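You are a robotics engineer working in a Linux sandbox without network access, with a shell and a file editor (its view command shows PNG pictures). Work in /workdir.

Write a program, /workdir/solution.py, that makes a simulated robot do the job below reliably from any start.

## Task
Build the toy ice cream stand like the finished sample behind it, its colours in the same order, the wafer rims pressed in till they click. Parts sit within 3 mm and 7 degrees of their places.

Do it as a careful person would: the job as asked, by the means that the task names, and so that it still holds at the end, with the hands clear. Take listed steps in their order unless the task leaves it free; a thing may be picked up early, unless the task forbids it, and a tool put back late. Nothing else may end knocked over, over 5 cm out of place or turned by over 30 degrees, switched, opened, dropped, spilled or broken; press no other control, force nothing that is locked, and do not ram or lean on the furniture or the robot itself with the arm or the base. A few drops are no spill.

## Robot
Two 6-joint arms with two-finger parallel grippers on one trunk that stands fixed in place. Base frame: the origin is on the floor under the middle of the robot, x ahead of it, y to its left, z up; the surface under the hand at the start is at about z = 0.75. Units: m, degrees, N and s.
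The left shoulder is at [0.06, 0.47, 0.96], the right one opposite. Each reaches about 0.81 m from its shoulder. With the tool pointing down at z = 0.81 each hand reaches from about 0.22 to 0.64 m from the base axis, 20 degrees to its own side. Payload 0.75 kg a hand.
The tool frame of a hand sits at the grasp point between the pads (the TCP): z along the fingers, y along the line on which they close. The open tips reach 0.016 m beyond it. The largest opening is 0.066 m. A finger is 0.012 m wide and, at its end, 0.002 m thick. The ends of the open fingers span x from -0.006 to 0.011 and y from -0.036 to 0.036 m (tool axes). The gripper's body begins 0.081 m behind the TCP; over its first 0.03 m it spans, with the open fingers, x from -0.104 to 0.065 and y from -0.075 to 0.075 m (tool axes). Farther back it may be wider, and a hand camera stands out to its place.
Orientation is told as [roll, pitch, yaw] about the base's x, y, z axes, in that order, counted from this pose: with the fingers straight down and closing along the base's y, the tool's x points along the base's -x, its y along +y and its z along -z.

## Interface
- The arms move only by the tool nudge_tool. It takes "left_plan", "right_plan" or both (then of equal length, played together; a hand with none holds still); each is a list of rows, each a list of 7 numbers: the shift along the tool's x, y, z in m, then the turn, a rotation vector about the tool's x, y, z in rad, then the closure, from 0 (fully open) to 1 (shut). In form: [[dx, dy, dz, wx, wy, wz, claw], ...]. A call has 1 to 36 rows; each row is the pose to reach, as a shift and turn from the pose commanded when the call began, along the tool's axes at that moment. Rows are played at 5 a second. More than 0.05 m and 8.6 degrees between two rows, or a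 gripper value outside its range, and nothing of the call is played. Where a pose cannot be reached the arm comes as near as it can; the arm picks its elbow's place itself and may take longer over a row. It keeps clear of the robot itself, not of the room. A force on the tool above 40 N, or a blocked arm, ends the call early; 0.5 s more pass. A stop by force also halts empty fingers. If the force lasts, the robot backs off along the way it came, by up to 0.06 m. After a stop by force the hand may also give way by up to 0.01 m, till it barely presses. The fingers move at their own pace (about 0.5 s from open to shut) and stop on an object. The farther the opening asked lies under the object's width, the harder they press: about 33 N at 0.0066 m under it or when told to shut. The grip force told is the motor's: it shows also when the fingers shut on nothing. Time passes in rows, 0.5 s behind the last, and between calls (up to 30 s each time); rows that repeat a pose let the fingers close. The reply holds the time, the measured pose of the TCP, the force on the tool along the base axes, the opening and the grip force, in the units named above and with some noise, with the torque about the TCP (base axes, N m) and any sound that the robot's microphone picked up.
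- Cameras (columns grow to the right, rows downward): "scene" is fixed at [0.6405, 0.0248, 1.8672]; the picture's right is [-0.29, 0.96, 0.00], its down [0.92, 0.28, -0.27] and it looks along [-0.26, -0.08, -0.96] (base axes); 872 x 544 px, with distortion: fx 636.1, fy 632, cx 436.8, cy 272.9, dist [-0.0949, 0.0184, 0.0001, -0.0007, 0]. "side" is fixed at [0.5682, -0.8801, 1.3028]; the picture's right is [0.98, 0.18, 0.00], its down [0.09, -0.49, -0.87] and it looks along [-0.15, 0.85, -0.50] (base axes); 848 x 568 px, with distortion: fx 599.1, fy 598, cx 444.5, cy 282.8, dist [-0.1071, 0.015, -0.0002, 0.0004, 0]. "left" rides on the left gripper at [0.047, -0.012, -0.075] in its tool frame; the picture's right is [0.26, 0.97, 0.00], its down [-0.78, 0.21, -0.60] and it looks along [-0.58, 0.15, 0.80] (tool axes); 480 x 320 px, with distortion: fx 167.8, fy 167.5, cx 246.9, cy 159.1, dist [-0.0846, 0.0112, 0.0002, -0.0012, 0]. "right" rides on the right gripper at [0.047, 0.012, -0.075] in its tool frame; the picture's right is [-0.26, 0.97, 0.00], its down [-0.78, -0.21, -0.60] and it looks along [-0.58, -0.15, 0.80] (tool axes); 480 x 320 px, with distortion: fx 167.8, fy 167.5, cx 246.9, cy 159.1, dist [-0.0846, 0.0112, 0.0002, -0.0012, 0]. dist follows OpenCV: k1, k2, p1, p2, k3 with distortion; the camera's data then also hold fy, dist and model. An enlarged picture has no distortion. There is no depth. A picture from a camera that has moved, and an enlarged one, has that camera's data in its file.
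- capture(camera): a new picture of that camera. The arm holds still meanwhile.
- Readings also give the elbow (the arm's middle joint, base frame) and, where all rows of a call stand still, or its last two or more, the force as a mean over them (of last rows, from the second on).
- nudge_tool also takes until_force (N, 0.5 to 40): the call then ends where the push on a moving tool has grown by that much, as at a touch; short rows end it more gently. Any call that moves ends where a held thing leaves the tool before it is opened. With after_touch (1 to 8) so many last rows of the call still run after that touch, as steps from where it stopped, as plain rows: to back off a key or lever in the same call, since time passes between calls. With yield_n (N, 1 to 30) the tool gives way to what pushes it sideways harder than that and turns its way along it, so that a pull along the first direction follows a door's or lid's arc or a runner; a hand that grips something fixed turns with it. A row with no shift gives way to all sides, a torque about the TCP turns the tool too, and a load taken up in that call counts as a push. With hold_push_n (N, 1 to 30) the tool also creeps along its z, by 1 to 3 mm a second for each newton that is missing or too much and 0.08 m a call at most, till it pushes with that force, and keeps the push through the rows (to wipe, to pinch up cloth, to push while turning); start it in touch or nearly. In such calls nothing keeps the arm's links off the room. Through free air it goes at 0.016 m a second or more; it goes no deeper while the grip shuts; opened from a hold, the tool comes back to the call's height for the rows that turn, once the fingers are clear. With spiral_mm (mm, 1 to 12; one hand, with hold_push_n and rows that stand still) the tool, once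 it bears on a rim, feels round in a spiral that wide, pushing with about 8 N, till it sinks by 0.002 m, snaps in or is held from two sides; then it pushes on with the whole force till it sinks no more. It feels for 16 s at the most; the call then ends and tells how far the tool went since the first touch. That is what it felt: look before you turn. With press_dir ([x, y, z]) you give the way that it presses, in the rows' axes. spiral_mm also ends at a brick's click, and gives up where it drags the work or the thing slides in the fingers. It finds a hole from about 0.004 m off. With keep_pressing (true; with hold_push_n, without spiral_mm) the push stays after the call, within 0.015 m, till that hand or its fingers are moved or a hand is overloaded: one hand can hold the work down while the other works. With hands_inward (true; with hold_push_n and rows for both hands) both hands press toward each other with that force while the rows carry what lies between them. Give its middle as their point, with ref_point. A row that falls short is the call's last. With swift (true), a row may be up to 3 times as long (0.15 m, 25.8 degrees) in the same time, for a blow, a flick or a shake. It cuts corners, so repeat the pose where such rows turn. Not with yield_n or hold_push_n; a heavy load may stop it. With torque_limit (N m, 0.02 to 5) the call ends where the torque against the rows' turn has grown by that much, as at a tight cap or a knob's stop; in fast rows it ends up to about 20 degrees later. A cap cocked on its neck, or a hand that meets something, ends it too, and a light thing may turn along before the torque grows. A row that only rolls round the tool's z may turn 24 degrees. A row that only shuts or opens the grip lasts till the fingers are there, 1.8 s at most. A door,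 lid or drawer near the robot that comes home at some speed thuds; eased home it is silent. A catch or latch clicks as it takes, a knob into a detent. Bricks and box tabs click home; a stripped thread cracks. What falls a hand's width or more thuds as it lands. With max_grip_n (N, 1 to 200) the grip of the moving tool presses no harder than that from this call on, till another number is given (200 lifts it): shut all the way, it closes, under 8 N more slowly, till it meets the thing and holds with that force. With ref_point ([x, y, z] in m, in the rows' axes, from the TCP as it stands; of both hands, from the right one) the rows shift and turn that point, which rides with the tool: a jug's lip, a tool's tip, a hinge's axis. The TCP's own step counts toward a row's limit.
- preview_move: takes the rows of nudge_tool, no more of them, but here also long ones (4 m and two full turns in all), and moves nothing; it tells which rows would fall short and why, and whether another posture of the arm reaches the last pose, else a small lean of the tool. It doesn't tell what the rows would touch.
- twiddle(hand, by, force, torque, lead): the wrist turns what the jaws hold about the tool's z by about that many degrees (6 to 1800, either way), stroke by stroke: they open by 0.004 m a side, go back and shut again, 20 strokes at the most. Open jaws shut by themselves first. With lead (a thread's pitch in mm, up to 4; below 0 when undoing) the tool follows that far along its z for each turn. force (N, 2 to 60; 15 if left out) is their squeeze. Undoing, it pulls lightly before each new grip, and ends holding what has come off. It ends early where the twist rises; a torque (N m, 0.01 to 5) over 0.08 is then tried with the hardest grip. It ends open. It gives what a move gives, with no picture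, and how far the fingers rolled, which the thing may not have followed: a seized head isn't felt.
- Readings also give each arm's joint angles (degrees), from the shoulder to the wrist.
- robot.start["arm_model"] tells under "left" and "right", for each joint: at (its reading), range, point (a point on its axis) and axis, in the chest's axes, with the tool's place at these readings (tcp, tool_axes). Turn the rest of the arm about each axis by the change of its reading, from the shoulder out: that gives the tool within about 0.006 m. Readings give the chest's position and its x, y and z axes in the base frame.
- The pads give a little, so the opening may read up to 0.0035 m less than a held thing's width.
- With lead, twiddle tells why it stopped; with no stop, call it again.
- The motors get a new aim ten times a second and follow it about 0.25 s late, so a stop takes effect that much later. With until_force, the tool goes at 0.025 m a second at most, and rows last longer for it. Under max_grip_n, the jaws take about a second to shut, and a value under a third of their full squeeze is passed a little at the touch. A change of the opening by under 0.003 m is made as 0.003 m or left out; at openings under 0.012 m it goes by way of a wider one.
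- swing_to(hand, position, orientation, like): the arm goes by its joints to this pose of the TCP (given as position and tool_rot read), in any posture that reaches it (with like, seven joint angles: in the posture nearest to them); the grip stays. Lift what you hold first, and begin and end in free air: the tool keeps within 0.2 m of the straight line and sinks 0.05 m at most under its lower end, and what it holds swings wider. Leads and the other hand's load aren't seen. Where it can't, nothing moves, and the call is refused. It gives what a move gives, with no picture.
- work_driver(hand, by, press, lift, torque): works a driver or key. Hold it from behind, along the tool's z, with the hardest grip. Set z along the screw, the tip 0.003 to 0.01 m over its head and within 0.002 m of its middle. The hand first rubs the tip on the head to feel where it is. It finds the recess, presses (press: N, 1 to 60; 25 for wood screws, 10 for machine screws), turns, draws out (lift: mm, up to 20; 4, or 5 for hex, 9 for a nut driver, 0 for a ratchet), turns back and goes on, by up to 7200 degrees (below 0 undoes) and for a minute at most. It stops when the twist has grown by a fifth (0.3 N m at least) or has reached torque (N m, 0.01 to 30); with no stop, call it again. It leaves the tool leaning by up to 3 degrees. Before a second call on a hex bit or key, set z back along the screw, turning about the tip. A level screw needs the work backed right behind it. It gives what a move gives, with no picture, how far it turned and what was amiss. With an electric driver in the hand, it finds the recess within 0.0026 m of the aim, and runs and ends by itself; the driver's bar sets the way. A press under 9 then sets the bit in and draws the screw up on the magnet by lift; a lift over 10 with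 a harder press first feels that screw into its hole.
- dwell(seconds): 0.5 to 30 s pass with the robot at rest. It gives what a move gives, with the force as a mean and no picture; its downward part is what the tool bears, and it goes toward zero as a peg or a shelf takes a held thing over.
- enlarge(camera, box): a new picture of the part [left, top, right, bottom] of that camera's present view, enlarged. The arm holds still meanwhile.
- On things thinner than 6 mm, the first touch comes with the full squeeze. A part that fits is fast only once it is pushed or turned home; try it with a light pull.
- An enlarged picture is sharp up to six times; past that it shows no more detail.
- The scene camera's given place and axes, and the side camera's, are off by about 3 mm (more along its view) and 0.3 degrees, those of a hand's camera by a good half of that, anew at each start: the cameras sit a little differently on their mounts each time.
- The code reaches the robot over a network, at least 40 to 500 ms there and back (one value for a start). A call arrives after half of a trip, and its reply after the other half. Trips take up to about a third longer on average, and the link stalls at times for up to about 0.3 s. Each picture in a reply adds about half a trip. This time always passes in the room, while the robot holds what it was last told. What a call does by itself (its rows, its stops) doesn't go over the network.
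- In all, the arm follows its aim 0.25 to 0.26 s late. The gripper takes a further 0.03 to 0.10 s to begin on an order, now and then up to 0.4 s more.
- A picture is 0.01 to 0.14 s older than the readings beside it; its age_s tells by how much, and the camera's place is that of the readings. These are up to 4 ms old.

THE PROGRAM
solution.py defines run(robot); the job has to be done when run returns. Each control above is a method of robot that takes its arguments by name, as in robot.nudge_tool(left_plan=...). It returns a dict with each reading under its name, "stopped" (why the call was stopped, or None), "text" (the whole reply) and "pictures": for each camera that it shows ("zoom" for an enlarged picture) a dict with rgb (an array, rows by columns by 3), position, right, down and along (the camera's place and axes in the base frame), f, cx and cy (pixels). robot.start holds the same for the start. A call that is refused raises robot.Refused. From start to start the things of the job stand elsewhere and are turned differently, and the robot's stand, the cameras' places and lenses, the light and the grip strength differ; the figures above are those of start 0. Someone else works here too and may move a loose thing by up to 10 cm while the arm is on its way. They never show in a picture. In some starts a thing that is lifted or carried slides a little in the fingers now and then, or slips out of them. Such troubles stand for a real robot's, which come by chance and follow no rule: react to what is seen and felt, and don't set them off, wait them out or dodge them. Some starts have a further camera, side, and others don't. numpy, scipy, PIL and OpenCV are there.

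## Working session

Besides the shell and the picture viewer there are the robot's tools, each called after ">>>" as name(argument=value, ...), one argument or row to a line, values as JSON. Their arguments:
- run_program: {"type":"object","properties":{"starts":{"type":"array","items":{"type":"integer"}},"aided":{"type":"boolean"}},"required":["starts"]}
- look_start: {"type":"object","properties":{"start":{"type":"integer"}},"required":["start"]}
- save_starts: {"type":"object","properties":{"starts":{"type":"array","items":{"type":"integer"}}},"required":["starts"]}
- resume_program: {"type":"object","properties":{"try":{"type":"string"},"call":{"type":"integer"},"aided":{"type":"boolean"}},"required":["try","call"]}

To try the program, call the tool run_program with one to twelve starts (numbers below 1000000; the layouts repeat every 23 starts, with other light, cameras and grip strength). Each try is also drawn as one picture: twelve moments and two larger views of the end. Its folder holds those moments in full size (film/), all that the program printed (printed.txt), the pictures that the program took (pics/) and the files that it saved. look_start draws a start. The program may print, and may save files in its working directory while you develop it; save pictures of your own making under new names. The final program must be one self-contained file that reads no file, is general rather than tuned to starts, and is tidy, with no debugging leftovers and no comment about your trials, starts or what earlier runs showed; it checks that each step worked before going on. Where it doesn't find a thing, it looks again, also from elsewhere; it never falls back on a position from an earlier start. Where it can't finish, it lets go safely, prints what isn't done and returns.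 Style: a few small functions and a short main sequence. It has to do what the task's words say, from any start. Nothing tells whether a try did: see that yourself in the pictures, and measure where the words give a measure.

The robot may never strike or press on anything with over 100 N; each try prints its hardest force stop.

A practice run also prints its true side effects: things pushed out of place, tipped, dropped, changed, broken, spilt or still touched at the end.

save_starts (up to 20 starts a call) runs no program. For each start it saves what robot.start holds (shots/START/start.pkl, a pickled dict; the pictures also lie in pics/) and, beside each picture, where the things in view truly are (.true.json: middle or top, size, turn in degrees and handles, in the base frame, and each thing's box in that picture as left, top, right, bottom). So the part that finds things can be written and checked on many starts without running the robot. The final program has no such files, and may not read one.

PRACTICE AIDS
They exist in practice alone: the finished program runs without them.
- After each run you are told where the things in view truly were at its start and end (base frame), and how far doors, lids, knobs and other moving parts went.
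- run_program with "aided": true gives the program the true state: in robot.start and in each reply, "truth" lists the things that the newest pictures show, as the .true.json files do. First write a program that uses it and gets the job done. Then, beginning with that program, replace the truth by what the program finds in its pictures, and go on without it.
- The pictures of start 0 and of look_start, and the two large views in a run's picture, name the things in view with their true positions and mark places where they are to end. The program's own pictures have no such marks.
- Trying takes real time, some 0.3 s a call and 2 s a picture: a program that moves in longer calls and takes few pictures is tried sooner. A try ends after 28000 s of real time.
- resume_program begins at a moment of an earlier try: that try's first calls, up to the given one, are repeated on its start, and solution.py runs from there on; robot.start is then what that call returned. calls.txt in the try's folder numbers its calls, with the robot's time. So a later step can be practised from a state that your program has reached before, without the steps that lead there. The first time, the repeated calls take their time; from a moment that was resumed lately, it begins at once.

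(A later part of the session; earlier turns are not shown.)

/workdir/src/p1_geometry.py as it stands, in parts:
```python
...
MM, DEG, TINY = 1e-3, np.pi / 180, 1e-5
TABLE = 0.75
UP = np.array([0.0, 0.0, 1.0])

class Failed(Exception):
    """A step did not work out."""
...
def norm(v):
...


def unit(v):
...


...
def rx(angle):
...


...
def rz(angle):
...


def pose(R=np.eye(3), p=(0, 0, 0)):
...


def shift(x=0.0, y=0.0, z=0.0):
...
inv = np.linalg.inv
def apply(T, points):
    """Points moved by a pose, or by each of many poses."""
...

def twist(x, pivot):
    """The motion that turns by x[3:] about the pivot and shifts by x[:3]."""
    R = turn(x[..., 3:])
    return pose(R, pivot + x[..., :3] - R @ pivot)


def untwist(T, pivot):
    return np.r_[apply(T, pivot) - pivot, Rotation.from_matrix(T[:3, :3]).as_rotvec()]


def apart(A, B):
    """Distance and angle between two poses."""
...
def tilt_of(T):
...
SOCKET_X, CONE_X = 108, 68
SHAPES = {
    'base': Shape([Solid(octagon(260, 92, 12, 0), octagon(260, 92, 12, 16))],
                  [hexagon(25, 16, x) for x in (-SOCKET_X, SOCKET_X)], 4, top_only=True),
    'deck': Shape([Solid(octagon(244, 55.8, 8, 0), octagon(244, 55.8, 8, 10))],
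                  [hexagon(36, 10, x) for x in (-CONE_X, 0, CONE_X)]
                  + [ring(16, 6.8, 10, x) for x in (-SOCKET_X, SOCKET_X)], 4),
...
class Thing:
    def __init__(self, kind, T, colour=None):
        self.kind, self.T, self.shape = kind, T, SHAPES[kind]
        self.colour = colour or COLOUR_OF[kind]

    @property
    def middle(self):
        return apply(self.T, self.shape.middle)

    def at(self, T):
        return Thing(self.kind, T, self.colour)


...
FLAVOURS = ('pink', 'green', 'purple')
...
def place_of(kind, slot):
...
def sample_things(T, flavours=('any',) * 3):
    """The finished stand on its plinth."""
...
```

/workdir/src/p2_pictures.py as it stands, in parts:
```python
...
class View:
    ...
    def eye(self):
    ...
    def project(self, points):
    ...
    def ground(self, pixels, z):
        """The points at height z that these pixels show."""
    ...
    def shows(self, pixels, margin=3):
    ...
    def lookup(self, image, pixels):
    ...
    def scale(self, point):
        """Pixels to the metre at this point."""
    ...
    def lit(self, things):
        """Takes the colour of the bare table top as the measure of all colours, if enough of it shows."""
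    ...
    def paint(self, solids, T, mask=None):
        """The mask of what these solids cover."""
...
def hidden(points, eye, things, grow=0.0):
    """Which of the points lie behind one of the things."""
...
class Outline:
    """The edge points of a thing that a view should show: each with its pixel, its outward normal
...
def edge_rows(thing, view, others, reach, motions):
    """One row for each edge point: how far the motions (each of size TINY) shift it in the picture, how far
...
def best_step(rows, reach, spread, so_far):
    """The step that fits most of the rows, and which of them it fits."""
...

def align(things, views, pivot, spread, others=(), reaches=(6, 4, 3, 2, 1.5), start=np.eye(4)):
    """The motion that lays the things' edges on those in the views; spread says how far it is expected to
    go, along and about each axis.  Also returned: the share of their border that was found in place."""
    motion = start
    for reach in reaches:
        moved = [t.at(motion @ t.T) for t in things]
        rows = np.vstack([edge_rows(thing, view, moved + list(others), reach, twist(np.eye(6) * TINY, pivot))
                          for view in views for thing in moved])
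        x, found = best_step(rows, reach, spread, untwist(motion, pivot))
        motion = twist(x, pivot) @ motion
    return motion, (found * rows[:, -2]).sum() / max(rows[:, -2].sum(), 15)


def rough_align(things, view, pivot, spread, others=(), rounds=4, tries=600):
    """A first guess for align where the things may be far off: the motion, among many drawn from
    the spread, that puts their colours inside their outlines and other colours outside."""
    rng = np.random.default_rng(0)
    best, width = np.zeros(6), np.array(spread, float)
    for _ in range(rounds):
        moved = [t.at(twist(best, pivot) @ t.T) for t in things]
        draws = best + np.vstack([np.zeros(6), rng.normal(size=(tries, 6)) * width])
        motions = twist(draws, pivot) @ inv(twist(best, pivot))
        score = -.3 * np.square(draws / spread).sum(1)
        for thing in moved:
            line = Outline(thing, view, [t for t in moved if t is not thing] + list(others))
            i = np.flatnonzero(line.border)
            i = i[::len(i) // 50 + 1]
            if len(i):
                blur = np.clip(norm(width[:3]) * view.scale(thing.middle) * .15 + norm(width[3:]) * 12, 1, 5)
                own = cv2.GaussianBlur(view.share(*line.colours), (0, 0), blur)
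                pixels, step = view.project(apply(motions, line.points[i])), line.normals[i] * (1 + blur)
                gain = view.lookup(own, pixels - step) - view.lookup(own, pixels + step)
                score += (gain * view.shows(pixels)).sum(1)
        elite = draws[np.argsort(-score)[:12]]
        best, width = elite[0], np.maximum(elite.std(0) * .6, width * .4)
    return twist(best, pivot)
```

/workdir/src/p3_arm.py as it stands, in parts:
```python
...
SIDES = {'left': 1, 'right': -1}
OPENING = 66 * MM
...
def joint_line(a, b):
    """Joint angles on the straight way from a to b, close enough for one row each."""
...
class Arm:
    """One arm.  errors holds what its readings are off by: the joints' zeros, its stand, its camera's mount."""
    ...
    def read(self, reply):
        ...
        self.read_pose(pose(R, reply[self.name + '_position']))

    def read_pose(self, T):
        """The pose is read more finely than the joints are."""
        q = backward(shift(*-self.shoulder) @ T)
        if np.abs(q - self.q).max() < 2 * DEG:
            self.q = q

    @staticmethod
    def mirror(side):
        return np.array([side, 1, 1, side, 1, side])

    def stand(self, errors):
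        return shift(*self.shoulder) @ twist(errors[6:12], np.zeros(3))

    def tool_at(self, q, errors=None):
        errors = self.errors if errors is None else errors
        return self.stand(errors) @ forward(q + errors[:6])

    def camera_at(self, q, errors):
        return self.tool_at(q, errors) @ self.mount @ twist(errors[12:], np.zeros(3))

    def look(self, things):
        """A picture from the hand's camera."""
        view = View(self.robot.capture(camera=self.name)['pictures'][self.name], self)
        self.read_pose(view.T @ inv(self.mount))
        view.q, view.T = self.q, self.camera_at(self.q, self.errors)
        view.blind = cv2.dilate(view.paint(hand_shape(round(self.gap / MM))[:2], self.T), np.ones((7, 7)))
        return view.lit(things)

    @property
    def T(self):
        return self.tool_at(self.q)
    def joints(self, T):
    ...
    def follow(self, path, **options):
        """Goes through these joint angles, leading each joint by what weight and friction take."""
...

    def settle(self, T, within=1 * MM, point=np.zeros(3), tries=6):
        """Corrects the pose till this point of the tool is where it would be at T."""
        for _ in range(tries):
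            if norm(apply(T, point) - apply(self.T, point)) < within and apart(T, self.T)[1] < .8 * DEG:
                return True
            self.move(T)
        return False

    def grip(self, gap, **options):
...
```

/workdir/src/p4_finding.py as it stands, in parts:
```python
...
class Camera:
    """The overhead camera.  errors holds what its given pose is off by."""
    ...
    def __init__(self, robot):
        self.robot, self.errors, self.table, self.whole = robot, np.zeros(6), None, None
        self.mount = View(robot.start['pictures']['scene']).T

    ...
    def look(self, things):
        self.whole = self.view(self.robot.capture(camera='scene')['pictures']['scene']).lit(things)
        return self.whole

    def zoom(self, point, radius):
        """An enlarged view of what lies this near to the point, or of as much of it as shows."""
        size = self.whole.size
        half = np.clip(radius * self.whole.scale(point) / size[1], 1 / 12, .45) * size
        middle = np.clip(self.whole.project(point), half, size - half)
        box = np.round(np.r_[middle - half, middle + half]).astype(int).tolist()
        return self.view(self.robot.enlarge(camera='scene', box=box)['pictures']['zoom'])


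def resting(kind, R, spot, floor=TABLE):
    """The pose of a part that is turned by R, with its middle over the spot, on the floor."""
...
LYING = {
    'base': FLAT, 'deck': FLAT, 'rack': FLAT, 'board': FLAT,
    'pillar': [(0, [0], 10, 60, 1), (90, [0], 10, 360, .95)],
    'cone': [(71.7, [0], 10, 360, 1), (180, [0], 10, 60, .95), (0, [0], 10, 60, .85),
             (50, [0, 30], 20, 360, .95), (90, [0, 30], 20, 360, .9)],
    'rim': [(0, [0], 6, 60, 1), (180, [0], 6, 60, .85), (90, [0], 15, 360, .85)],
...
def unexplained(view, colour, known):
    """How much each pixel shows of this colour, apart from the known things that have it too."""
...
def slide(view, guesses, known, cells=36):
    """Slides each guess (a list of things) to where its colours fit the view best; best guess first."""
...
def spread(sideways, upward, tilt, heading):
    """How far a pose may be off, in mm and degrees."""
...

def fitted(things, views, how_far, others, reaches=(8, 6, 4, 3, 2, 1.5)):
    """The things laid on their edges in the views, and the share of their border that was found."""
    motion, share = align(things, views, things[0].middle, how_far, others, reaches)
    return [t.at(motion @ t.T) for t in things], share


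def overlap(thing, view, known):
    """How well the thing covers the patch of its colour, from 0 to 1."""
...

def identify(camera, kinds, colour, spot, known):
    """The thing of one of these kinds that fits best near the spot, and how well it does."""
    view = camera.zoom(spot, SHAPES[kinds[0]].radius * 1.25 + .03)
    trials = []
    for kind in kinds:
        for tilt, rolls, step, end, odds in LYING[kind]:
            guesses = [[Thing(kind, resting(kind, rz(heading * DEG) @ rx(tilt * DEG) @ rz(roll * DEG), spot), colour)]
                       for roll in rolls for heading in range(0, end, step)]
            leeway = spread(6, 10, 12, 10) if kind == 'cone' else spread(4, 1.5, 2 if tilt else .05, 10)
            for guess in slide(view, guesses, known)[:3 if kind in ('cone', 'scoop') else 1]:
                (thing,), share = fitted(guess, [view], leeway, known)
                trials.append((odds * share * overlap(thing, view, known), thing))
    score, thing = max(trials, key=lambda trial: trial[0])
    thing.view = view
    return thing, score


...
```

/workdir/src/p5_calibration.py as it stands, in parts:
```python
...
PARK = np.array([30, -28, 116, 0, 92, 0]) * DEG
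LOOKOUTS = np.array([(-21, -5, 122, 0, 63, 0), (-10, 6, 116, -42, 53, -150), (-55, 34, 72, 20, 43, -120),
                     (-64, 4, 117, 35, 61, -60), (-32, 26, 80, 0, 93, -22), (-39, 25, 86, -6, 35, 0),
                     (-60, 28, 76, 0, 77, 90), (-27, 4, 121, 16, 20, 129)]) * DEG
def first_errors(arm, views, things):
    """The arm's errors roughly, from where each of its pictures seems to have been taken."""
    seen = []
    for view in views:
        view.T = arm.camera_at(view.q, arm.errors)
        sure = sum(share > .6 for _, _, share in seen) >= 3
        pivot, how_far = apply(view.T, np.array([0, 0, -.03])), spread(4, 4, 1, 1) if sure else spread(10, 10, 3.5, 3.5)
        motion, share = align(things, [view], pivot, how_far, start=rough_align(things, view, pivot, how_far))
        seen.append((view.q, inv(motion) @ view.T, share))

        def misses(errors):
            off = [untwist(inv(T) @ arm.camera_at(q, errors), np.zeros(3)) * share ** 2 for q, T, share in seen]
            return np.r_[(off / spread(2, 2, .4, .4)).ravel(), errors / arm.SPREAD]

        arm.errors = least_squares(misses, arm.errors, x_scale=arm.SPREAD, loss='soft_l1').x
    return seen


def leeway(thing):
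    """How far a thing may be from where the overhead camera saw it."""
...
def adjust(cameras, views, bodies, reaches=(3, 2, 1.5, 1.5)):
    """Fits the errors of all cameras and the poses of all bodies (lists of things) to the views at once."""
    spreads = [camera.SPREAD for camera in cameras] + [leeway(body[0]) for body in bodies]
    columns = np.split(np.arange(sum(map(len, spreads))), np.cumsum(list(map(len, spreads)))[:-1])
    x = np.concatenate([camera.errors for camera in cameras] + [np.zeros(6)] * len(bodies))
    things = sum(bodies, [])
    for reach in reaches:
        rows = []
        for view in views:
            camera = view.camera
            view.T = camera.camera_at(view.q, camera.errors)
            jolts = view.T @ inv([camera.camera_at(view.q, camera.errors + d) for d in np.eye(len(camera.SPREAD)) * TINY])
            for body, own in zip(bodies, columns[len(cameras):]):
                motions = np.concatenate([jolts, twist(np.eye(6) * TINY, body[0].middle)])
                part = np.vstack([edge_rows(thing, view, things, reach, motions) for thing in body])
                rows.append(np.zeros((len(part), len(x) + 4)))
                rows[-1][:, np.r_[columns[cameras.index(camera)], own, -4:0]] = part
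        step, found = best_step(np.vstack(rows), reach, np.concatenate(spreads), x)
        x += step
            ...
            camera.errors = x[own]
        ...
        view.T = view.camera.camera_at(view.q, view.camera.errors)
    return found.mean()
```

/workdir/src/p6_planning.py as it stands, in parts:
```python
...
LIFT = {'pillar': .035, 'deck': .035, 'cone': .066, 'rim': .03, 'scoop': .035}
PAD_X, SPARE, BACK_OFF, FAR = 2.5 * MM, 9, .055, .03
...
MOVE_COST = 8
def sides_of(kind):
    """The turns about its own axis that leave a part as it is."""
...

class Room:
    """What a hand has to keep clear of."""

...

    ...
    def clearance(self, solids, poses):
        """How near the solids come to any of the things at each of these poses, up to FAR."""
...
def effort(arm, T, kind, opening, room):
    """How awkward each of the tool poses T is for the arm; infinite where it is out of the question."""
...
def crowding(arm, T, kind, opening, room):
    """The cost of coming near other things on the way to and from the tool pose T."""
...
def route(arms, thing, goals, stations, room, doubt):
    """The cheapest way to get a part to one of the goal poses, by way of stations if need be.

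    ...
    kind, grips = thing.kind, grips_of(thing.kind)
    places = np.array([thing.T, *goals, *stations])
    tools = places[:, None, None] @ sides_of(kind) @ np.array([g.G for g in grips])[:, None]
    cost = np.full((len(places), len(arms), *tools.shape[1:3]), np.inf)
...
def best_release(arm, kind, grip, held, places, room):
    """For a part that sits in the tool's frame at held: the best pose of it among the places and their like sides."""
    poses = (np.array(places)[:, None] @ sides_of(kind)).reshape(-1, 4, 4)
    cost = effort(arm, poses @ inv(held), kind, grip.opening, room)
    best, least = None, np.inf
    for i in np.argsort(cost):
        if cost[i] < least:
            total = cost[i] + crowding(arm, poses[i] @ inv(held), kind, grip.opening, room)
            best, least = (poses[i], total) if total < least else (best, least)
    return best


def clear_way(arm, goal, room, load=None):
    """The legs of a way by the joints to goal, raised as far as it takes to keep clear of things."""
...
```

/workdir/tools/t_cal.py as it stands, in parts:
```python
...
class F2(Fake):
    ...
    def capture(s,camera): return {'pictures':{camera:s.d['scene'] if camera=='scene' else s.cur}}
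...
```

```bash
cd /workdir; python - <<'E'
s=open('src/p2_pictures.py').read()
a=s.index("def align("); b=s.index("def rough_align(")
s=s[:a]+'''def align(things, views, frame, spread, others=(), reaches=(6, 4, 3, 2, 1.5), start=np.eye(4)):
    """The motion that lays the things' edges on those in the views; spread says how far it is expected to go,
    along and about the frame's axes.  Also returned: the share of their border that was found in place."""
    motion, jolts = start, frame @ twist(np.eye(6) * TINY) @ inv(frame)
    for reach in reaches:
        moved = [t.at(motion @ t.T) for t in things]
        rows = np.vstack([edge_rows(thing, view, moved + list(others), reach, jolts) for view in views for thing in moved])
        x, found = best_step(rows, reach, spread, untwist(inv(frame) @ motion @ frame))
        motion = frame @ twist(x) @ inv(frame) @ motion
    return motion, (found * rows[:, -2]).sum() / max(rows[:, -2].sum(), 15)


'''+s[b:]
open('src/p2_pictures.py','w').write(s)
s=open('src/p1_geometry.py').read()
s=s.replace("def twist(x, pivot):","def twist(x, pivot=ORIGIN):").replace("def untwist(T, pivot):","def untwist(T, pivot=ORIGIN):")
s=s.replace("UP = np.array([0.0, 0.0, 1.0])","ORIGIN, UP = np.zeros(3), np.array([0.0, 0.0, 1.0])")
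open('src/p1_geometry.py','w').write(s)
import re,glob
for f in glob.glob('src/p[2-6]_*.py'):
    s=open(f).read(); s=s.replace(", np.zeros(3))",")").replace("point=np.zeros(3)","point=ORIGIN"); open(f,'w').write(s)
s=open('src/p5_calibration.py').read()
s=s.replace("align(things, [view], pivot, how_far, start","align(things, [view], pose(p=pivot), how_far, start").replace("    return seen\n","").replace("    return found.mean()\n","").replace("step, found = best","step, _ = best")
open('src/p5_calibration.py','w').write(s)
s=open('src/p4_finding.py').read()
s=s.replace("def fitted(things, views, how_far, others, reaches=(8, 6, 4, 3, 2, 1.5)):","def fitted(things, views, how_far, others, reaches=(8, 6, 4, 3, 2, 1.5), axes=np.eye(3)):")
s=s.replace("align(things, views, things[0].middle, how_far","align(things, views, pose(axes, things[0].middle), how_far")
a=s.index("def identify(")
s=s[:a]+'''def identify(view, kinds, colour, spot, known, more_views):
    """The thing of one of these kinds that fits best near the spot, and how well it does."""
    trials = []
    for kind in kinds:
        for tilt, rolls, step, end, odds in LYING[kind]:
            guesses = [[Thing(kind, resting(kind, rz(heading * DEG) @ rx(tilt * DEG) @ rz(roll * DEG), spot), colour)]
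                       for roll in rolls for heading in range(0, end, step)]
            how_far = spread(6, 10, 12, 10) if kind == 'cone' else spread(4, 1.5, 2 if tilt else .05, 10)
            for guess in slide(view, guesses, known)[:3 if kind in ('cone', 'scoop') else 1]:
                (thing,), share = fitted(guess, [view], how_far, known)
                trials.append((odds * share * overlap(thing, view, known), thing, how_far))
    trials.sort(key=lambda trial: -trial[0])
    score, best = trials[0][:2]
    if more_views and best.kind == 'cone':
        again = [fitted([thing], [view, *more_views], how_far, known, (5, 4, 3, 2, 1.5)) for _, thing, how_far in trials[:8]]
        best = max(again, key=lambda trial: trial[1])[0][0]
    return best, score


def search(view, kinds, colour, known, more_views=()):
    """One more thing of this colour in the view, or None."""
    radius = SHAPES[kinds[0]].radius
    patches = unexplained(view, colour, known).copy()
    for _ in range(4):
        blur = max(1, .45 * radius * view.scale(view.ground(view.centre, TABLE)[0]))
        _, strength, _, pixel = cv2.minMaxLoc(cv2.GaussianBlur(patches, (0, 0), blur))
        if strength < .06:
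            break
        spot = view.ground(np.array(pixel, float), TABLE + .02)[0]
        thing, score = identify(view.camera.zoom(view, spot, radius * 1.25 + .03), kinds, colour, spot, known, more_views)
        if score > .3:
            return thing
        cv2.circle(patches, pixel, int(2 * blur), 0, -1)
    return None


def find_body(view, things, known, swing):
    """Finds things that stand together, turned by up to swing degrees from how they are given."""
    for headings in (np.linspace(-swing, swing, swing // 5 + 1), range(-8, 9, 2)):
        turns = twist(np.outer(headings, spread(0, 0, 0, 1)), things[0].middle)
        things = slide(view, [[t.at(motion @ t.T) for t in things] for motion in turns], known)[0]
    things, _ = fitted(things, [view], spread(8, .1, .01, 3), known, (4, 3, 2))
    middle = np.mean([t.middle for t in things], 0)
    return fitted(things, [view.camera.zoom(view, middle, .2)], spread(3, .1, .01, 1), known, (4, 3, 2, 1.5))
'''
s=s.replace('''        self.whole = self.view(self.robot.capture(camera='scene')['pictures']['scene']).lit(things)
        return self.whole
''','''        return self.view(self.robot.capture(camera='scene')['pictures']['scene']).lit(things)
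''').replace("self.robot, self.errors, self.table, self.whole = robot, np.zeros(6), None, None","self.robot, self.errors, self.table = robot, np.zeros(6), None")
s=s.replace("def zoom(self, point, radius):","def zoom(self, whole, point, radius):").replace("self.whole","whole")
open('src/p4_finding.py','w').write(s)
s=open('src/p3_arm.py').read()
s=s.replace('''    @property
    def T(self):
        return self.tool_at(self.q)
''','''    @staticmethod
    def zoom(whole, point, radius):
        """The part of a hand's picture around the point, as a camera that faces it would show it."""
        part, along = copy.copy(whole), unit(point - whole.eye)
        right = unit(np.cross(whole.T[:3, 1], along))
        part.T, part.dist, part.memory = pose(np.c_[right, np.cross(along, right), along], whole.eye), np.zeros(5), {}
        part.focal, half = whole.focal * 1.5, int(min(radius * whole.scale(point) * 1.5, 250))
        part.size, part.centre = np.full(2, 2 * half + 1), np.full(2, half)
        rays = np.dstack([*(np.mgrid[-half:half + 1, -half:half + 1][::-1] / part.focal[:, None, None]), np.ones(part.size)])
        pixels = whole.project(apply(part.T, rays)).astype(np.float32)
        part.rgb, part.blind = cv2.remap(whole.rgb, pixels, None, cv2.INTER_LINEAR), (~whole.shows(pixels)).astype(np.uint8)
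        return part

    @property
    def T(self):
        return self.tool_at(self.q)
''')
open('src/p3_arm.py','w').write(s)

s=open('src/p6_planning.py').read()
s=s.replace("""    Returns its cost and its first move: arm, grip, tool pose at the part, and the pose to take it to.\"\"\"""","""    Returns its cost and its first move: the arm, its grip, its pose at the part, and the place to take it to.\"\"\"""")
s=s.replace("to one of the goal poses,","to one of the goals,")
s=s.replace("""    places = np.array([thing.T, *goals, *stations])
    tools = places[:, None, None] @""","""    places = [thing, *goals, *stations]
    tools = np.array([place.T for place in places])[:, None, None] @""")
s=s.replace('''    """For a part that sits in the tool's frame at held: the best pose of it among the places and their like sides."""
    poses = (np.array(places)[:, None] @ sides_of(kind)).reshape(-1, 4, 4)
    cost = effort(arm, poses @ inv(held), kind, grip.opening, room)
''','''    """For a part that sits in the tool's frame at held: the best of the places, turned to its best side, or None."""
    places = [Place(place.support, place.T @ side) for place in places for side in sides_of(kind)]
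    tools = np.array([place.T for place in places]) @ inv(held)
    cost = effort(arm, tools, kind, grip.opening, room)
''').replace('''            total = cost[i] + crowding(arm, poses[i] @ inv(held), kind, grip.opening, room)
            best, least = (poses[i], total) if''','''            total = cost[i] + crowding(arm, tools[i], kind, grip.opening, room)
            best, least = (places[i], total) if''')
s=s.replace('''class Room:''','''class Place:
    """A pose for a part, on the table or on a support that may still be moved."""

    def __init__(self, support, T):
        self.support, self.offset = support, inv(support.T) @ T if support else T

    @property
    def T(self):
        return self.support.T @ self.offset if self.support else self.offset


class Room:''')
open('src/p6_planning.py','w').write(s)
E
cat > src/p7_world.py <<'E'


# ---------------------------------------------------------------- the state of the work

STAGES = (('pillar', (-1, 1)), ('deck', (0,)), ('cone', (-1, 0, 1)), ('rim', (-1, 0, 1)), ('scoop', (-1, 0, 1)))
INVENTORY = ([('base', 'white'), ('deck', 'teal'), ('rack', 'wood'), ('board', 'wood')] + [('scoop', f) for f in FLAVOURS]
             + [('pillar', 'red')] * 2 + [('cone', 'brown')] * 3 + [('rim', 'tan')] * 3)


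class World:
    """What is known: the sample, the base with the parts built on it, the loose things, and other clutter."""

    def __init__(self, robot):
        self.camera, self.arms = Camera(robot), [Arm(robot, name) for name in SIDES]
        self.sample, self.base, self.built, self.loose = [], None, {}, []
        self.flavours, self.clutter, self.view = {}, np.zeros((0, 3)), None

    @property
    def stand(self):
        return [self.base, *self.built.values()] if self.base else []

    def things(self, *without):
        return [t for t in self.sample + self.stand + self.loose if t not in without]

    def room(self, *without, extra=()):
        return Room(self.things(*without) + list(extra), self.clutter, self.sample[0].T[0, 3] + .08)

    def bodies(self):
        return [body for body in (self.sample, self.stand, *([t] for t in self.loose)) if body]

    def place(self, kind, slot):
        return Place(self.base, self.base.T @ place_of(kind, slot))

    def missing(self):
        left = list(INVENTORY)
        for thing in self.stand + self.loose:
            left.remove((thing.kind, thing.colour))
        return left

    def travel(self, arm, goal, load=None):
        for leg in clear_way(arm, goal, self.room(), load):
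            if arm.follow(leg):
                raise Failed('the arm was stopped on its way')

    def park(self, arm):
        if np.abs(arm.q - PARK * arm.mirror(arm.side)).max() > 5 * DEG:
            self.travel(arm, PARK * arm.mirror(arm.side))

    def look_around(self):
        """Pictures of the table from both hands' cameras."""
        views = []
        for arm in self.arms:
            arm.grip(OPENING)
            for q in LOOKOUTS * arm.mirror(arm.side):
                arm.follow(joint_line(arm.q, q))
                views.append(arm.look(self.things()))
            arm.follow(joint_line(arm.q, PARK * arm.mirror(arm.side)))
        return views

    def find_missing(self, view, more_views=()):
        for kind, colour in self.missing():
            kinds = [k for k, c in dict.fromkeys(self.missing()) if c == colour]
            thing = search(view, kinds, colour, self.things(), more_views)
            if thing and thing.kind == 'base':
                self.base = thing.at(thing.T @ pose(rz(np.pi * (thing.T[:3, 0] @ self.sample[0].T[:3, 0] < 0))))
            elif thing:
                self.loose.append(thing)

    def begin(self):
        """Finds everything, calibrates the cameras and arms on it, and reads the sample's colours."""
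        for arm in self.arms:
            arm.follow(joint_line(arm.q, PARK * arm.mirror(arm.side)))
        view = self.camera.look([])
        self.sample, _ = find_body(view, sample_things(pose(rz(-90 * DEG), (.72, 0, TABLE))), [], 20)
        self.find_missing(view)
        zooms = [self.camera.zoom(view, np.array([x, y, TABLE]), .2) for x in (.33, .62) for y in (-.3, .3)]
        views = self.look_around()
        for arm in self.arms:
            first_errors(arm, [v for v in views if v.camera is arm], self.things())
        adjust([self.camera, *self.arms], views + zooms, self.bodies())
        self.read_flavours(views + zooms)
        self.loose = [t for t in self.loose if t.kind != 'cone']
        self.survey(views)

    def read_flavours(self, views):
        scoops, votes = [t for t in self.sample if t.kind == 'scoop'], np.zeros((3, 3))
        for view, (i, scoop) in itertools.product(views, enumerate(scoops)):
            pixel = view.project(scoop.middle)
            if view.shows(pixel) and not hidden(scoop.middle[None], view.eye, self.things(scoop))[0]:
                votes[i] += [view.lookup(view.share(flavour), pixel) for flavour in FLAVOURS]
        order = max(itertools.permutations(range(3)), key=lambda order: votes[range(3), order].sum())
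        for slot, scoop, i in zip((-1, 0, 1), scoops, order):
            self.flavours[slot] = scoop.colour = FLAVOURS[i]

    def still_there(self, body):
        """Whether the overhead view shows these things where they are believed to be, as far as it shows them."""
        if not self.view.shows(self.view.project(body[0].middle), 15):
            return True
        moved, share = fitted(body, [self.view], spread(2, .1, .01, 2), self.things(*body), (2, 1.5))
        distance, angle = apart(body[0].T, moved[0].T)
        return share > .4 and distance < 3 * MM

    def survey(self, more_views=()):
        """Checks with the overhead camera that all is where it was, and finds what is not."""
        for arm in self.arms:
            self.park(arm)
        self.view = self.camera.look(self.things())
        self.loose = [t for t in self.loose if self.still_there([t])]
        if not self.still_there(self.stand):
            found, _ = find_body(self.view, self.stand, self.things(*self.stand), 45)
            for thing, new in zip(self.stand, found):
                thing.T = new.T
        self.find_missing(self.view, more_views)
        for view in more_views:
            self.find_missing(view)
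        self.find_clutter()

    def find_clutter(self):
        """Points on whatever else lies on the table."""
        grid = np.stack(np.meshgrid(np.arange(.2, .8, .008), np.arange(-.75, .75, .008), [TABLE + .025]), -1).reshape(-1, 3)
        foreign = self.view.share('toy', 'yellow') > .7
        for thing in self.things():
            foreign &= cv2.dilate(self.view.paint(thing.shape.solids, thing.T), np.ones((9, 9))) == 0
        pixels = self.view.project(grid)
        found = grid[self.view.shows(pixels) & (self.view.lookup(cv2.erode(foreign.astype(np.uint8), np.ones((3, 3))), pixels) > 0)]
        self.clutter = np.vstack([found + UP * z for z in (-.015, 0, .02)])

    def finished(self):
        """The parts of the stand, in the places that they will have."""
        return [Thing(kind, self.place(kind, slot).T, 'any') for kind, slots in STAGES for slot in slots]

    def stations(self, thing):
        """Free places where a part can be put down on its way."""
        room, shape = self.room(thing, extra=self.finished()), thing.shape
        holder = {'cone': ('rack', 14 * MM), 'scoop': ('board', 5 * MM)}.get(thing.kind, ('', 0))
        places = [Place(t, t.T @ shift(x * MM, 0, holder[1])) for t in self.loose if t.kind == holder[0] for x in (-CONE_X, 0, CONE_X)]
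        others = self.things(thing)
        places = [p for p in places if all(norm(t.middle - apply(p.T, shape.middle)) > .05 for t in others if t is not p.support)]
        turns = {'cone': rz(np.arange(0, 360, 60) * DEG) @ rx(71.7 * DEG), 'deck': rz(np.array([60, 90, 120]) * DEG)}
        spots = np.stack(np.meshgrid(np.arange(.29, .63, .04), self.sample[0].T[1, 3] + np.arange(-.4, .41, .05)), -1).reshape(-1, 2)
        poses = np.array([resting(thing.kind, R, spot) for spot in spots for R in turns.get(thing.kind, rz([0, 30 * DEG]))])
        poses = poses[room.clearance(shape.solids, poses) > .024]
        return places + [Place(None, T) for T in np.random.default_rng(0).permutation(poses)[:60]]
E
cat > src/p8_job.py <<'E'


# ---------------------------------------------------------------- picking and placing

ENTRY = {'pillar': 16 * MM, 'deck': 20 * MM, 'cone': 20 * MM, 'rim': 13 * MM, 'scoop': 18 * MM}


def above(T, height):
    return shift(z=height) @ T


def refit(world, body, views, how_far):
    """Corrects the pose of things that stand together from these views."""
    found, _ = fitted(body, views, how_far, world.things(*body))
    _, share = fitted(found, views[:1], how_far / 100, world.things(*body), (1.5,))
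    if share < .4:
        raise Failed(f'the {body[0].kind} is not where it was')
    for thing, new in zip(body, found):
        thing.T = new.T


def in_hand(world, arm, grip, load, view):
    """Checks that the part is still held, and corrects its pose in the tool's frame from the view."""
    if not grip.width - 7 * MM < arm.gap < grip.width + 5 * MM:
        raise Failed(f'the {load.kind} is not in the fingers')
    how_far = np.array([3 * MM, .5 * MM, 3 * MM, 1.5 * DEG, 5 * DEG, 1.5 * DEG])
    (found,), share = fitted([load.at(arm.T @ load.T)], [view], how_far, [], axes=arm.T[:3, :3])
    if share < .3:
        raise Failed(f'the {load.kind} does not sit in the fingers as it should')
    load.T = inv(arm.T) @ found.T


def pick(world, arm, grip, T, thing):
    """Takes the part.  Returns it with its pose in the tool's frame."""
    G, views = inv(thing.T) @ T, [world.camera.zoom(world.view, thing.middle, thing.shape.radius + .03)]
    arm.grip(grip.opening * MM)
    world.travel(arm, arm.joints(T @ shift(z=-BACK_OFF)))
    for distance in (BACK_OFF, .024):
        arm.settle(thing.T @ G @ shift(z=-distance), 2 * MM)
        views.insert(0, arm.look(world.things()))
        refit(world, [thing], views, leeway(thing))
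    arm.move(thing.T @ G @ shift(z=-4 * MM), .005)
    arm.settle(thing.T @ G, 1 * MM, tries=4)
    arm.grip(0)
    world.loose.remove(thing)
    off = untwist(inv(arm.T) @ thing.T @ G) * [1, 0, 1, 0, 1, 0]
    load = thing.at(twist(off) @ inv(G))
    arm.move(above(arm.T, LIFT[thing.kind]), .006)
    in_hand(world, arm, grip, load, arm.look(world.things()))
    return load


def lower(arm, load, place):
    T, point = place.T @ inv(load.T), load.T[:3, 3]
    arm.move(above(T, ENTRY[load.kind]), .006)
    arm.settle(above(T, ENTRY[load.kind]), .7 * MM, point)
    arm.move(T, .003)
    arm.settle(T, 1 * MM, point, tries=2)


def put(world, arm, grip, load, place):
    """Sets the part in its place and draws the hand back."""
    place = best_release(arm, load.kind, grip, load.T, [place], world.room())
    world.travel(arm, arm.joints(above(place.T, LIFT[load.kind]) @ inv(load.T)), load)
    arm.settle(above(place.T, LIFT[load.kind]) @ inv(load.T), 3 * MM)
    view = arm.look(world.things())
    in_hand(world, arm, grip, load, view)
    if place.support:
        view.blind |= cv2.dilate(view.paint(load.shape.solids, arm.T @ load.T), np.ones((5, 5)))
        refit(world, world.stand if place.support is world.base else [place.support], [view], leeway(place.support))
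    lower(arm, load, place)
    arm.grip(grip.opening * MM)
    arm.move(arm.T @ shift(z=-BACK_OFF), .008)
    return load.at(place.T)


# ---------------------------------------------------------------- the job

def open_places(world):
    """The kind of part that comes next, and the slots that still lack one."""
    for kind, slots in STAGES:
        left = [slot for slot in slots if (kind, slot) not in world.built]
        if left:
            return kind, left
    return None, []


def next_move(world, doubt):
    kind, slots = open_places(world)
    for with_stations in (False, True):
        options = []
        for slot in slots:
            parts = [t for t in world.loose if t.kind == kind and (kind != 'scoop' or t.colour == world.flavours[slot])]
            routes = [(*route(world.arms, t, [world.place(kind, slot)], world.stations(t) if with_stations else [], world.room(t), doubt), t, slot)
                      for t in parts]
            options += [min(routes, key=lambda r: r[0])]
        cost, move, thing, slot = max(options, key=lambda r: r[0])
        if cost < 2.5 * MOVE_COST or with_stations:
            return move, thing, slot


def run(robot):
    world = World(robot)
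    world.begin()
    while open_places(world)[0]:
        (arm, grip, T, place), thing, slot = next_move(world, 0)
        load = pick(world, arm, grip, T, thing)
        thing = put(world, arm, grip, load, place)
        if place.support is world.base:
            world.built[thing.kind, slot] = thing
        else:
            world.loose.append(thing)
        world.survey()
E
cat > dev/hooks.py <<'E'


# ======== development hooks
import pickle,time,traceback
np.set_printoptions(precision=1,suppress=True,linewidth=200)
KINDS={'stand base':'base','cone deck':'deck','stand pillar':'pillar','wafer cone':'cone','wafer rim':'rim','ice cream scoop':'scoop'}
class Spy:
    def __init__(s,r): s.r=r; s.start=r.start; s.Refused=r.Refused; s.n=0; s.truth=[]; s.verbose=False; s.clock=0
    def __getattr__(s,name):
        def f(**k):
            s.n+=1; out=getattr(s.r,name)(**k); s.truth=out.get('truth') or s.truth; s.clock=out.get('clock',s.clock)
            if name in('nudge_tool','dwell'):
                t=[l for l in out['text'].split('\n') if l.strip() and not l.startswith(('left_','right_','clock','chest'))]
                extra={a:b for a,b in k.items() if not a.endswith('_plan')}
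                txt=' | '.join(t)
                if out['stopped'] or extra or len(txt)>60 or s.verbose: print(f'      #{s.n}',extra,out['stopped'],txt[:400])
            return out
        return f
def _draw(view,things,name):
    im=(255*(np.clip(view.rgb[...,::-1],0,255)/255)**.8).astype(np.uint8); k=2 if view.size[0]<600 else 1
    im=cv2.resize(im,None,fx=k,fy=k,interpolation=cv2.INTER_CUBIC)
    for t in things:
        l=Outline(t,view,[o for o in things if o is not t])
        for p,r in zip((l.pixels+.5)*k-.5,l.border): cv2.circle(im,tuple(int(x) for x in np.round(p*16)),12,(0,255,255) if r else (255,255,0),-1,cv2.LINE_AA,4)
    cv2.putText(im,name,(5,22),0,.8,(0,0,255),2)
    cv2.imwrite(f'd{SPY.n:04d}_{name}.jpg',im)
def _d(A,B,p=None):
    x=untwist(B@inv(A),A[:3,3] if p is None else p); return f'{x[:3]*1000}{x[3:]/DEG}'
def _wrap(name,owner=None):
    def deco(g):
        f=getattr(owner,name) if owner else globals()[name]
        h=lambda *a,**k: g(f,*a,**k)
        if owner: setattr(owner,name,h)
        else: globals()[name]=h
    return deco
@_wrap('refit')
def _(f,world,body,views,how_far,*a):
    T=body[0].T
    try: f(world,body,views,how_far,*a)
    finally:
        _draw(views[0],world.things(),'refit_'+body[0].kind)
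        print(f'   #{SPY.n} refit',body[0].kind,_d(T,body[0].T),'share %.2f'%fitted(body,views[:1],how_far/100,world.things(*body),(1.5,))[1])
@_wrap('in_hand')
def _(f,world,arm,grip,load,view):
    T=load.T
    try: f(world,arm,grip,load,view)
    finally:
        t=load.at(arm.T@load.T); _draw(view,[t],'hand_'+load.kind)
        print(f'   #{SPY.n} in_hand gap %.1f/%.1f'%(arm.gap*1000,grip.width*1000),_d(T,load.T,np.array([0,0,.008])),'share %.2f'%fitted([t],[view],spread(.01,.01,.01,.01),[],(1.5,))[1])
@_wrap('pick')
def _(f,world,arm,grip,T,thing):
    G=grip.G; lean=np.arctan2(-G[:2,2]@(rz(np.pi/2)@G[:3,1])[:2],-G[2,2])/DEG
    pickle.dump(dict(things=[(t.kind,t.T,t.colour) for t in world.things()],built=list(world.built),errors=[c.errors for c in (world.camera,*world.arms)],tables=[c.table for c in (world.camera,*world.arms)],start=SPY.start,clutter=world.clutter,flavours=world.flavours),open(f'state{SPY.n:04d}.pkl','wb'))
    print(f'#{SPY.n} t={SPY.clock:.0f} PICK',thing.kind,thing.colour,thing.middle*1000,'tilt %.0f'%(tilt_of(thing.T)/DEG),arm.name,'w %.1f lean %.0f tool %.0f'%(grip.width*1000,lean,np.arccos(-T[2,2])/DEG),'q',arm.joints(T)/DEG)
    return f(world,arm,grip,T,thing)
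@_wrap('put')
def _(f,world,arm,grip,load,place):
    print(f'#{SPY.n} PUT',place.support and place.support.kind,place.T[:3,3]*1000)
    return f(world,arm,grip,load,place)
@_wrap('lower')
def _(f,arm,load,place,*a):
    print(f'   #{SPY.n} lower q',arm.q/DEG); SPY.log=(arm,load,place)
    try: return f(arm,load,place,*a)
    finally: SPY.log=None
@_wrap('play',Arm)
def _(f,arm,aims,**k):
    r=f(arm,aims,**k)
    if SPY.log:
        _,load,place=SPY.log; print(f'      #{SPY.n} at',_d(place.T,arm.T@load.T),'F',np.array(arm.reply[arm.name+'_contact_force']),'gap %.1f'%(arm.gap*1000))
    return r
@_wrap('survey',World)
def _(f,world,*a):
    before=world.things(); f(world,*a); _draw(world.view,world.things(),'survey')
    print(f'   #{SPY.n} survey new:',[(t.kind,(t.middle*1000).round().tolist(),round(tilt_of(t.T)/DEG)) for t in world.things() if t not in before],'missing',world.missing())
    b=[t for t in SPY.truth if t['name']=='stand base']
    if b:
        B=pose(rz(b[0]['yaw']*DEG),[*b[0]['centre'][:2],TABLE]); out=[]
        for t in SPY.truth:
            p=apply(inv(B),np.array(t['centre']))*1000
            if t['name'] in KINDS and abs(p[0])<130 and abs(p[1])<40 and t is not b[0]: out.append('%s(%.0f,%.0f,%.0f;%d,%d)'%(KINDS[t['name']][:2],*p,(t['yaw']-b[0]['yaw']+30)%60-30,t.get('tilt',0)))
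        print('      TRUE base',b[0]['centre'],b[0]['yaw'],*out)
_run=run
def run(robot):
    global SPY
    SPY=Spy(robot); SPY.log=None; t0=time.process_time()
    try: _run(SPY)
    except Exception: traceback.print_exc(); print(traceback.format_exc()[-700:])
    print('END calls',SPY.n,'clock',SPY.clock,'cpu %.0f'%(time.process_time()-t0))
E
python tools/build.py x dev/hooks.py; python -c "import solution"
```

```text
(no output)
```

>>> run_program(
  starts=[6],
  aided=true,
)

```text
start 6: the program ran to its end; ended at 358 s after 220 calls; force stops 0; side effects: none; picture: runs/011_start6/film.png
truly, at the start (base frame, m): stand base middle [0.507, 0.05, 0.758], turned -90.0 degrees; cone deck middle [0.304, 0.064, 0.755], turned -79.0 degrees; stand pillar middle [0.356, -0.11, 0.79], turned 100.0 degrees; stand pillar middle [0.289, -0.109, 0.79], turned 167.0 degrees; wafer cone middle [0.423, 0.188, 0.762], turned -65.0 degrees; ice cream scoop middle [0.448, -0.339, 0.776], turned 96.0 degrees; wafer cone middle [0.629, 0.134, 0.762], turned 75.0 degrees; ice cream scoop middle [0.671, -0.165, 0.776], turned 54.0 degrees; wafer cone middle [0.432, 0.07, 0.762], turned -171.0 degrees; ice cream scoop middle [0.425, -0.153, 0.776], turned 109.0 degrees; wafer rim middle [0.329, 0.389, 0.758], turned -104.0 degrees; wafer rim middle [0.332, 0.286, 0.758], turned -88.0 degrees; wafer rim middle [0.427, 0.265, 0.758], turned -70.0 degrees; wooden cone stand middle [0.537, 0.35, 0.783], turned -90.0 degrees; peg board middle [0.537, -0.25, 0.759], turned -90.0 degrees
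truly, at the end (base frame, m): stand base middle [0.507, 0.054, 0.758], turned -89.0 degrees; cone deck middle [0.507, 0.055, 0.81], turned 92.0 degrees; stand pillar middle [0.51, -0.053, 0.794], turned 93.0 degrees; stand pillar middle [0.477, 0.179, 0.778], turned -128.0 degrees; wafer cone middle [0.504, 0.124, 0.8], turned -33.0 degrees; ice cream scoop middle [0.448, -0.339, 0.776], turned 96.0 degrees; wafer cone middle [0.629, 0.134, 0.762], turned 75.0 degrees; ice cream scoop middle [0.671, -0.165, 0.776], turned 54.0 degrees; wafer cone middle [0.508, -0.014, 0.808], turned -28.0 degrees; ice cream scoop middle [0.425, -0.153, 0.776], turned 109.0 degrees; wafer rim middle [0.329, 0.389, 0.758], turned -104.0 degrees; wafer rim middle [0.332, 0.286, 0.758], turned -88.0 degrees; wafer rim middle [0.427, 0.265, 0.758], turned -70.0 degrees; crocodile tail middle [0.324, -0.6, 0.77], turned -94.0 degrees; crocodile back middle [0.427, -0.59, 0.768], turned -88.0 degrees; wheel axle middle [0.307, -0.79, 0.772], turned -86.0 degrees
6 {} None left joints allow a turn about the tool's z of: [130.0, -210.0]
      #207 {} None left joints allow a turn about the tool's z of: [130.0, -210.0]
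      #208 {} None left joints allow a turn about the tool's z of: [130.0, -210.0]
      #209 {} None left joints allow a turn about the tool's z of: [130.0, -210.0]
   #210 in_hand gap 51.0/54.8 [-0.1  0.   0.2][-0.1 -0.1  0.2] share 0.74
   #210 refit base [-0.5 -1.5  0. ][-0.   0.   0.1] share 0.53
   #210 lower q [-35.8  27.8  84.1 -13.8  41.8  38.1]
      #211 {} None left joints allow a turn about the tool's z of: [130.0, -210.0]
      #211 at [ 2.1  0.1 23.5][-0.4 -0.5  0.4] F [ 0.5 -0.4  2.8] gap 51.0
      #212 {} None left joints allow a turn about the tool's z of: [130.0, -210.0]
      #212 at [-0.4  1.2 19.2][ 0.1  0.2 -0. ] F [-5.6  4.3  0.9] gap 51.0
      #213 {} None left joints allow a turn about the tool's z of: [130.0, -210.0]
      #213 at [-0.3  0.3 19.7][ 0.2  0.  -0.1] F [-1.7  1.9 -1.1] gap 51.0
      #214 {} None left joints allow a turn about the tool's z of: [130.0, -220.0]
      #214 at [ 0.8 -2.2  0.8][-0.1  0.1 -0.3] F [ 0.4 -0.4  1.2] gap 51.0
      #215 {} None left joints allow a turn about the tool's z of: [130.0, -220.0]
      #215 at [-0.5  0.6 -4.1][0.1 0.  0.2] F [ 5.2 -3.1 -2.7] gap 51.0
      #216 {} None left joints allow a turn about the tool's z of: [130.0, -220.0]
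      #216 at [-2.5  0.8 -3.9][ 0.2  0.4 -0.1] F [-0.2  0.8 -3.2] gap 51.0
      #217 {} None left joints allow a turn about the tool's z of: [130.0, -220.0]
      #218 {} None left joints allow a turn about the tool's z of: [130.0, -220.0]
      #219 {} None left joints allow a turn about the tool's z of: [170.0, -170.0]
   #220 survey new: [] missing []
      TRUE base [0.507, 0.054, 0.758] -89.0 de(-1,0,60;1,9) pi(107,1,44;2,2) pi(-126,-28,28;21,90) co(-70,-2,50;-4,17) co(68,-0,58;1,9)
Traceback (most recent call last):
  File "solution.py", line 1430, in run
    try: _run(SPY)
         ~~~~^^^^^
  File "solution.py", line 1337, in run
    (arm, grip, T, place), thing, slot = next_move(world, 0)
    ^^^^^^^^^^^^^^^^^^^^^
TypeError: cannot unpack non-iterable NoneType object
Traceback (most recent call last):
  File "solution.py", line 1430, in run
    try: _run(SPY)
         ~~~~^^^^^
  File "solution.py", line 1337, in run
    (arm, grip, T, place), thing, slot = next_move(world, 0)
    ^^^^^^^^^^^^^^^^^^^^^
TypeError: cannot unpack non-iterable NoneType object

END calls 220 clock 357.3 cpu 45
```

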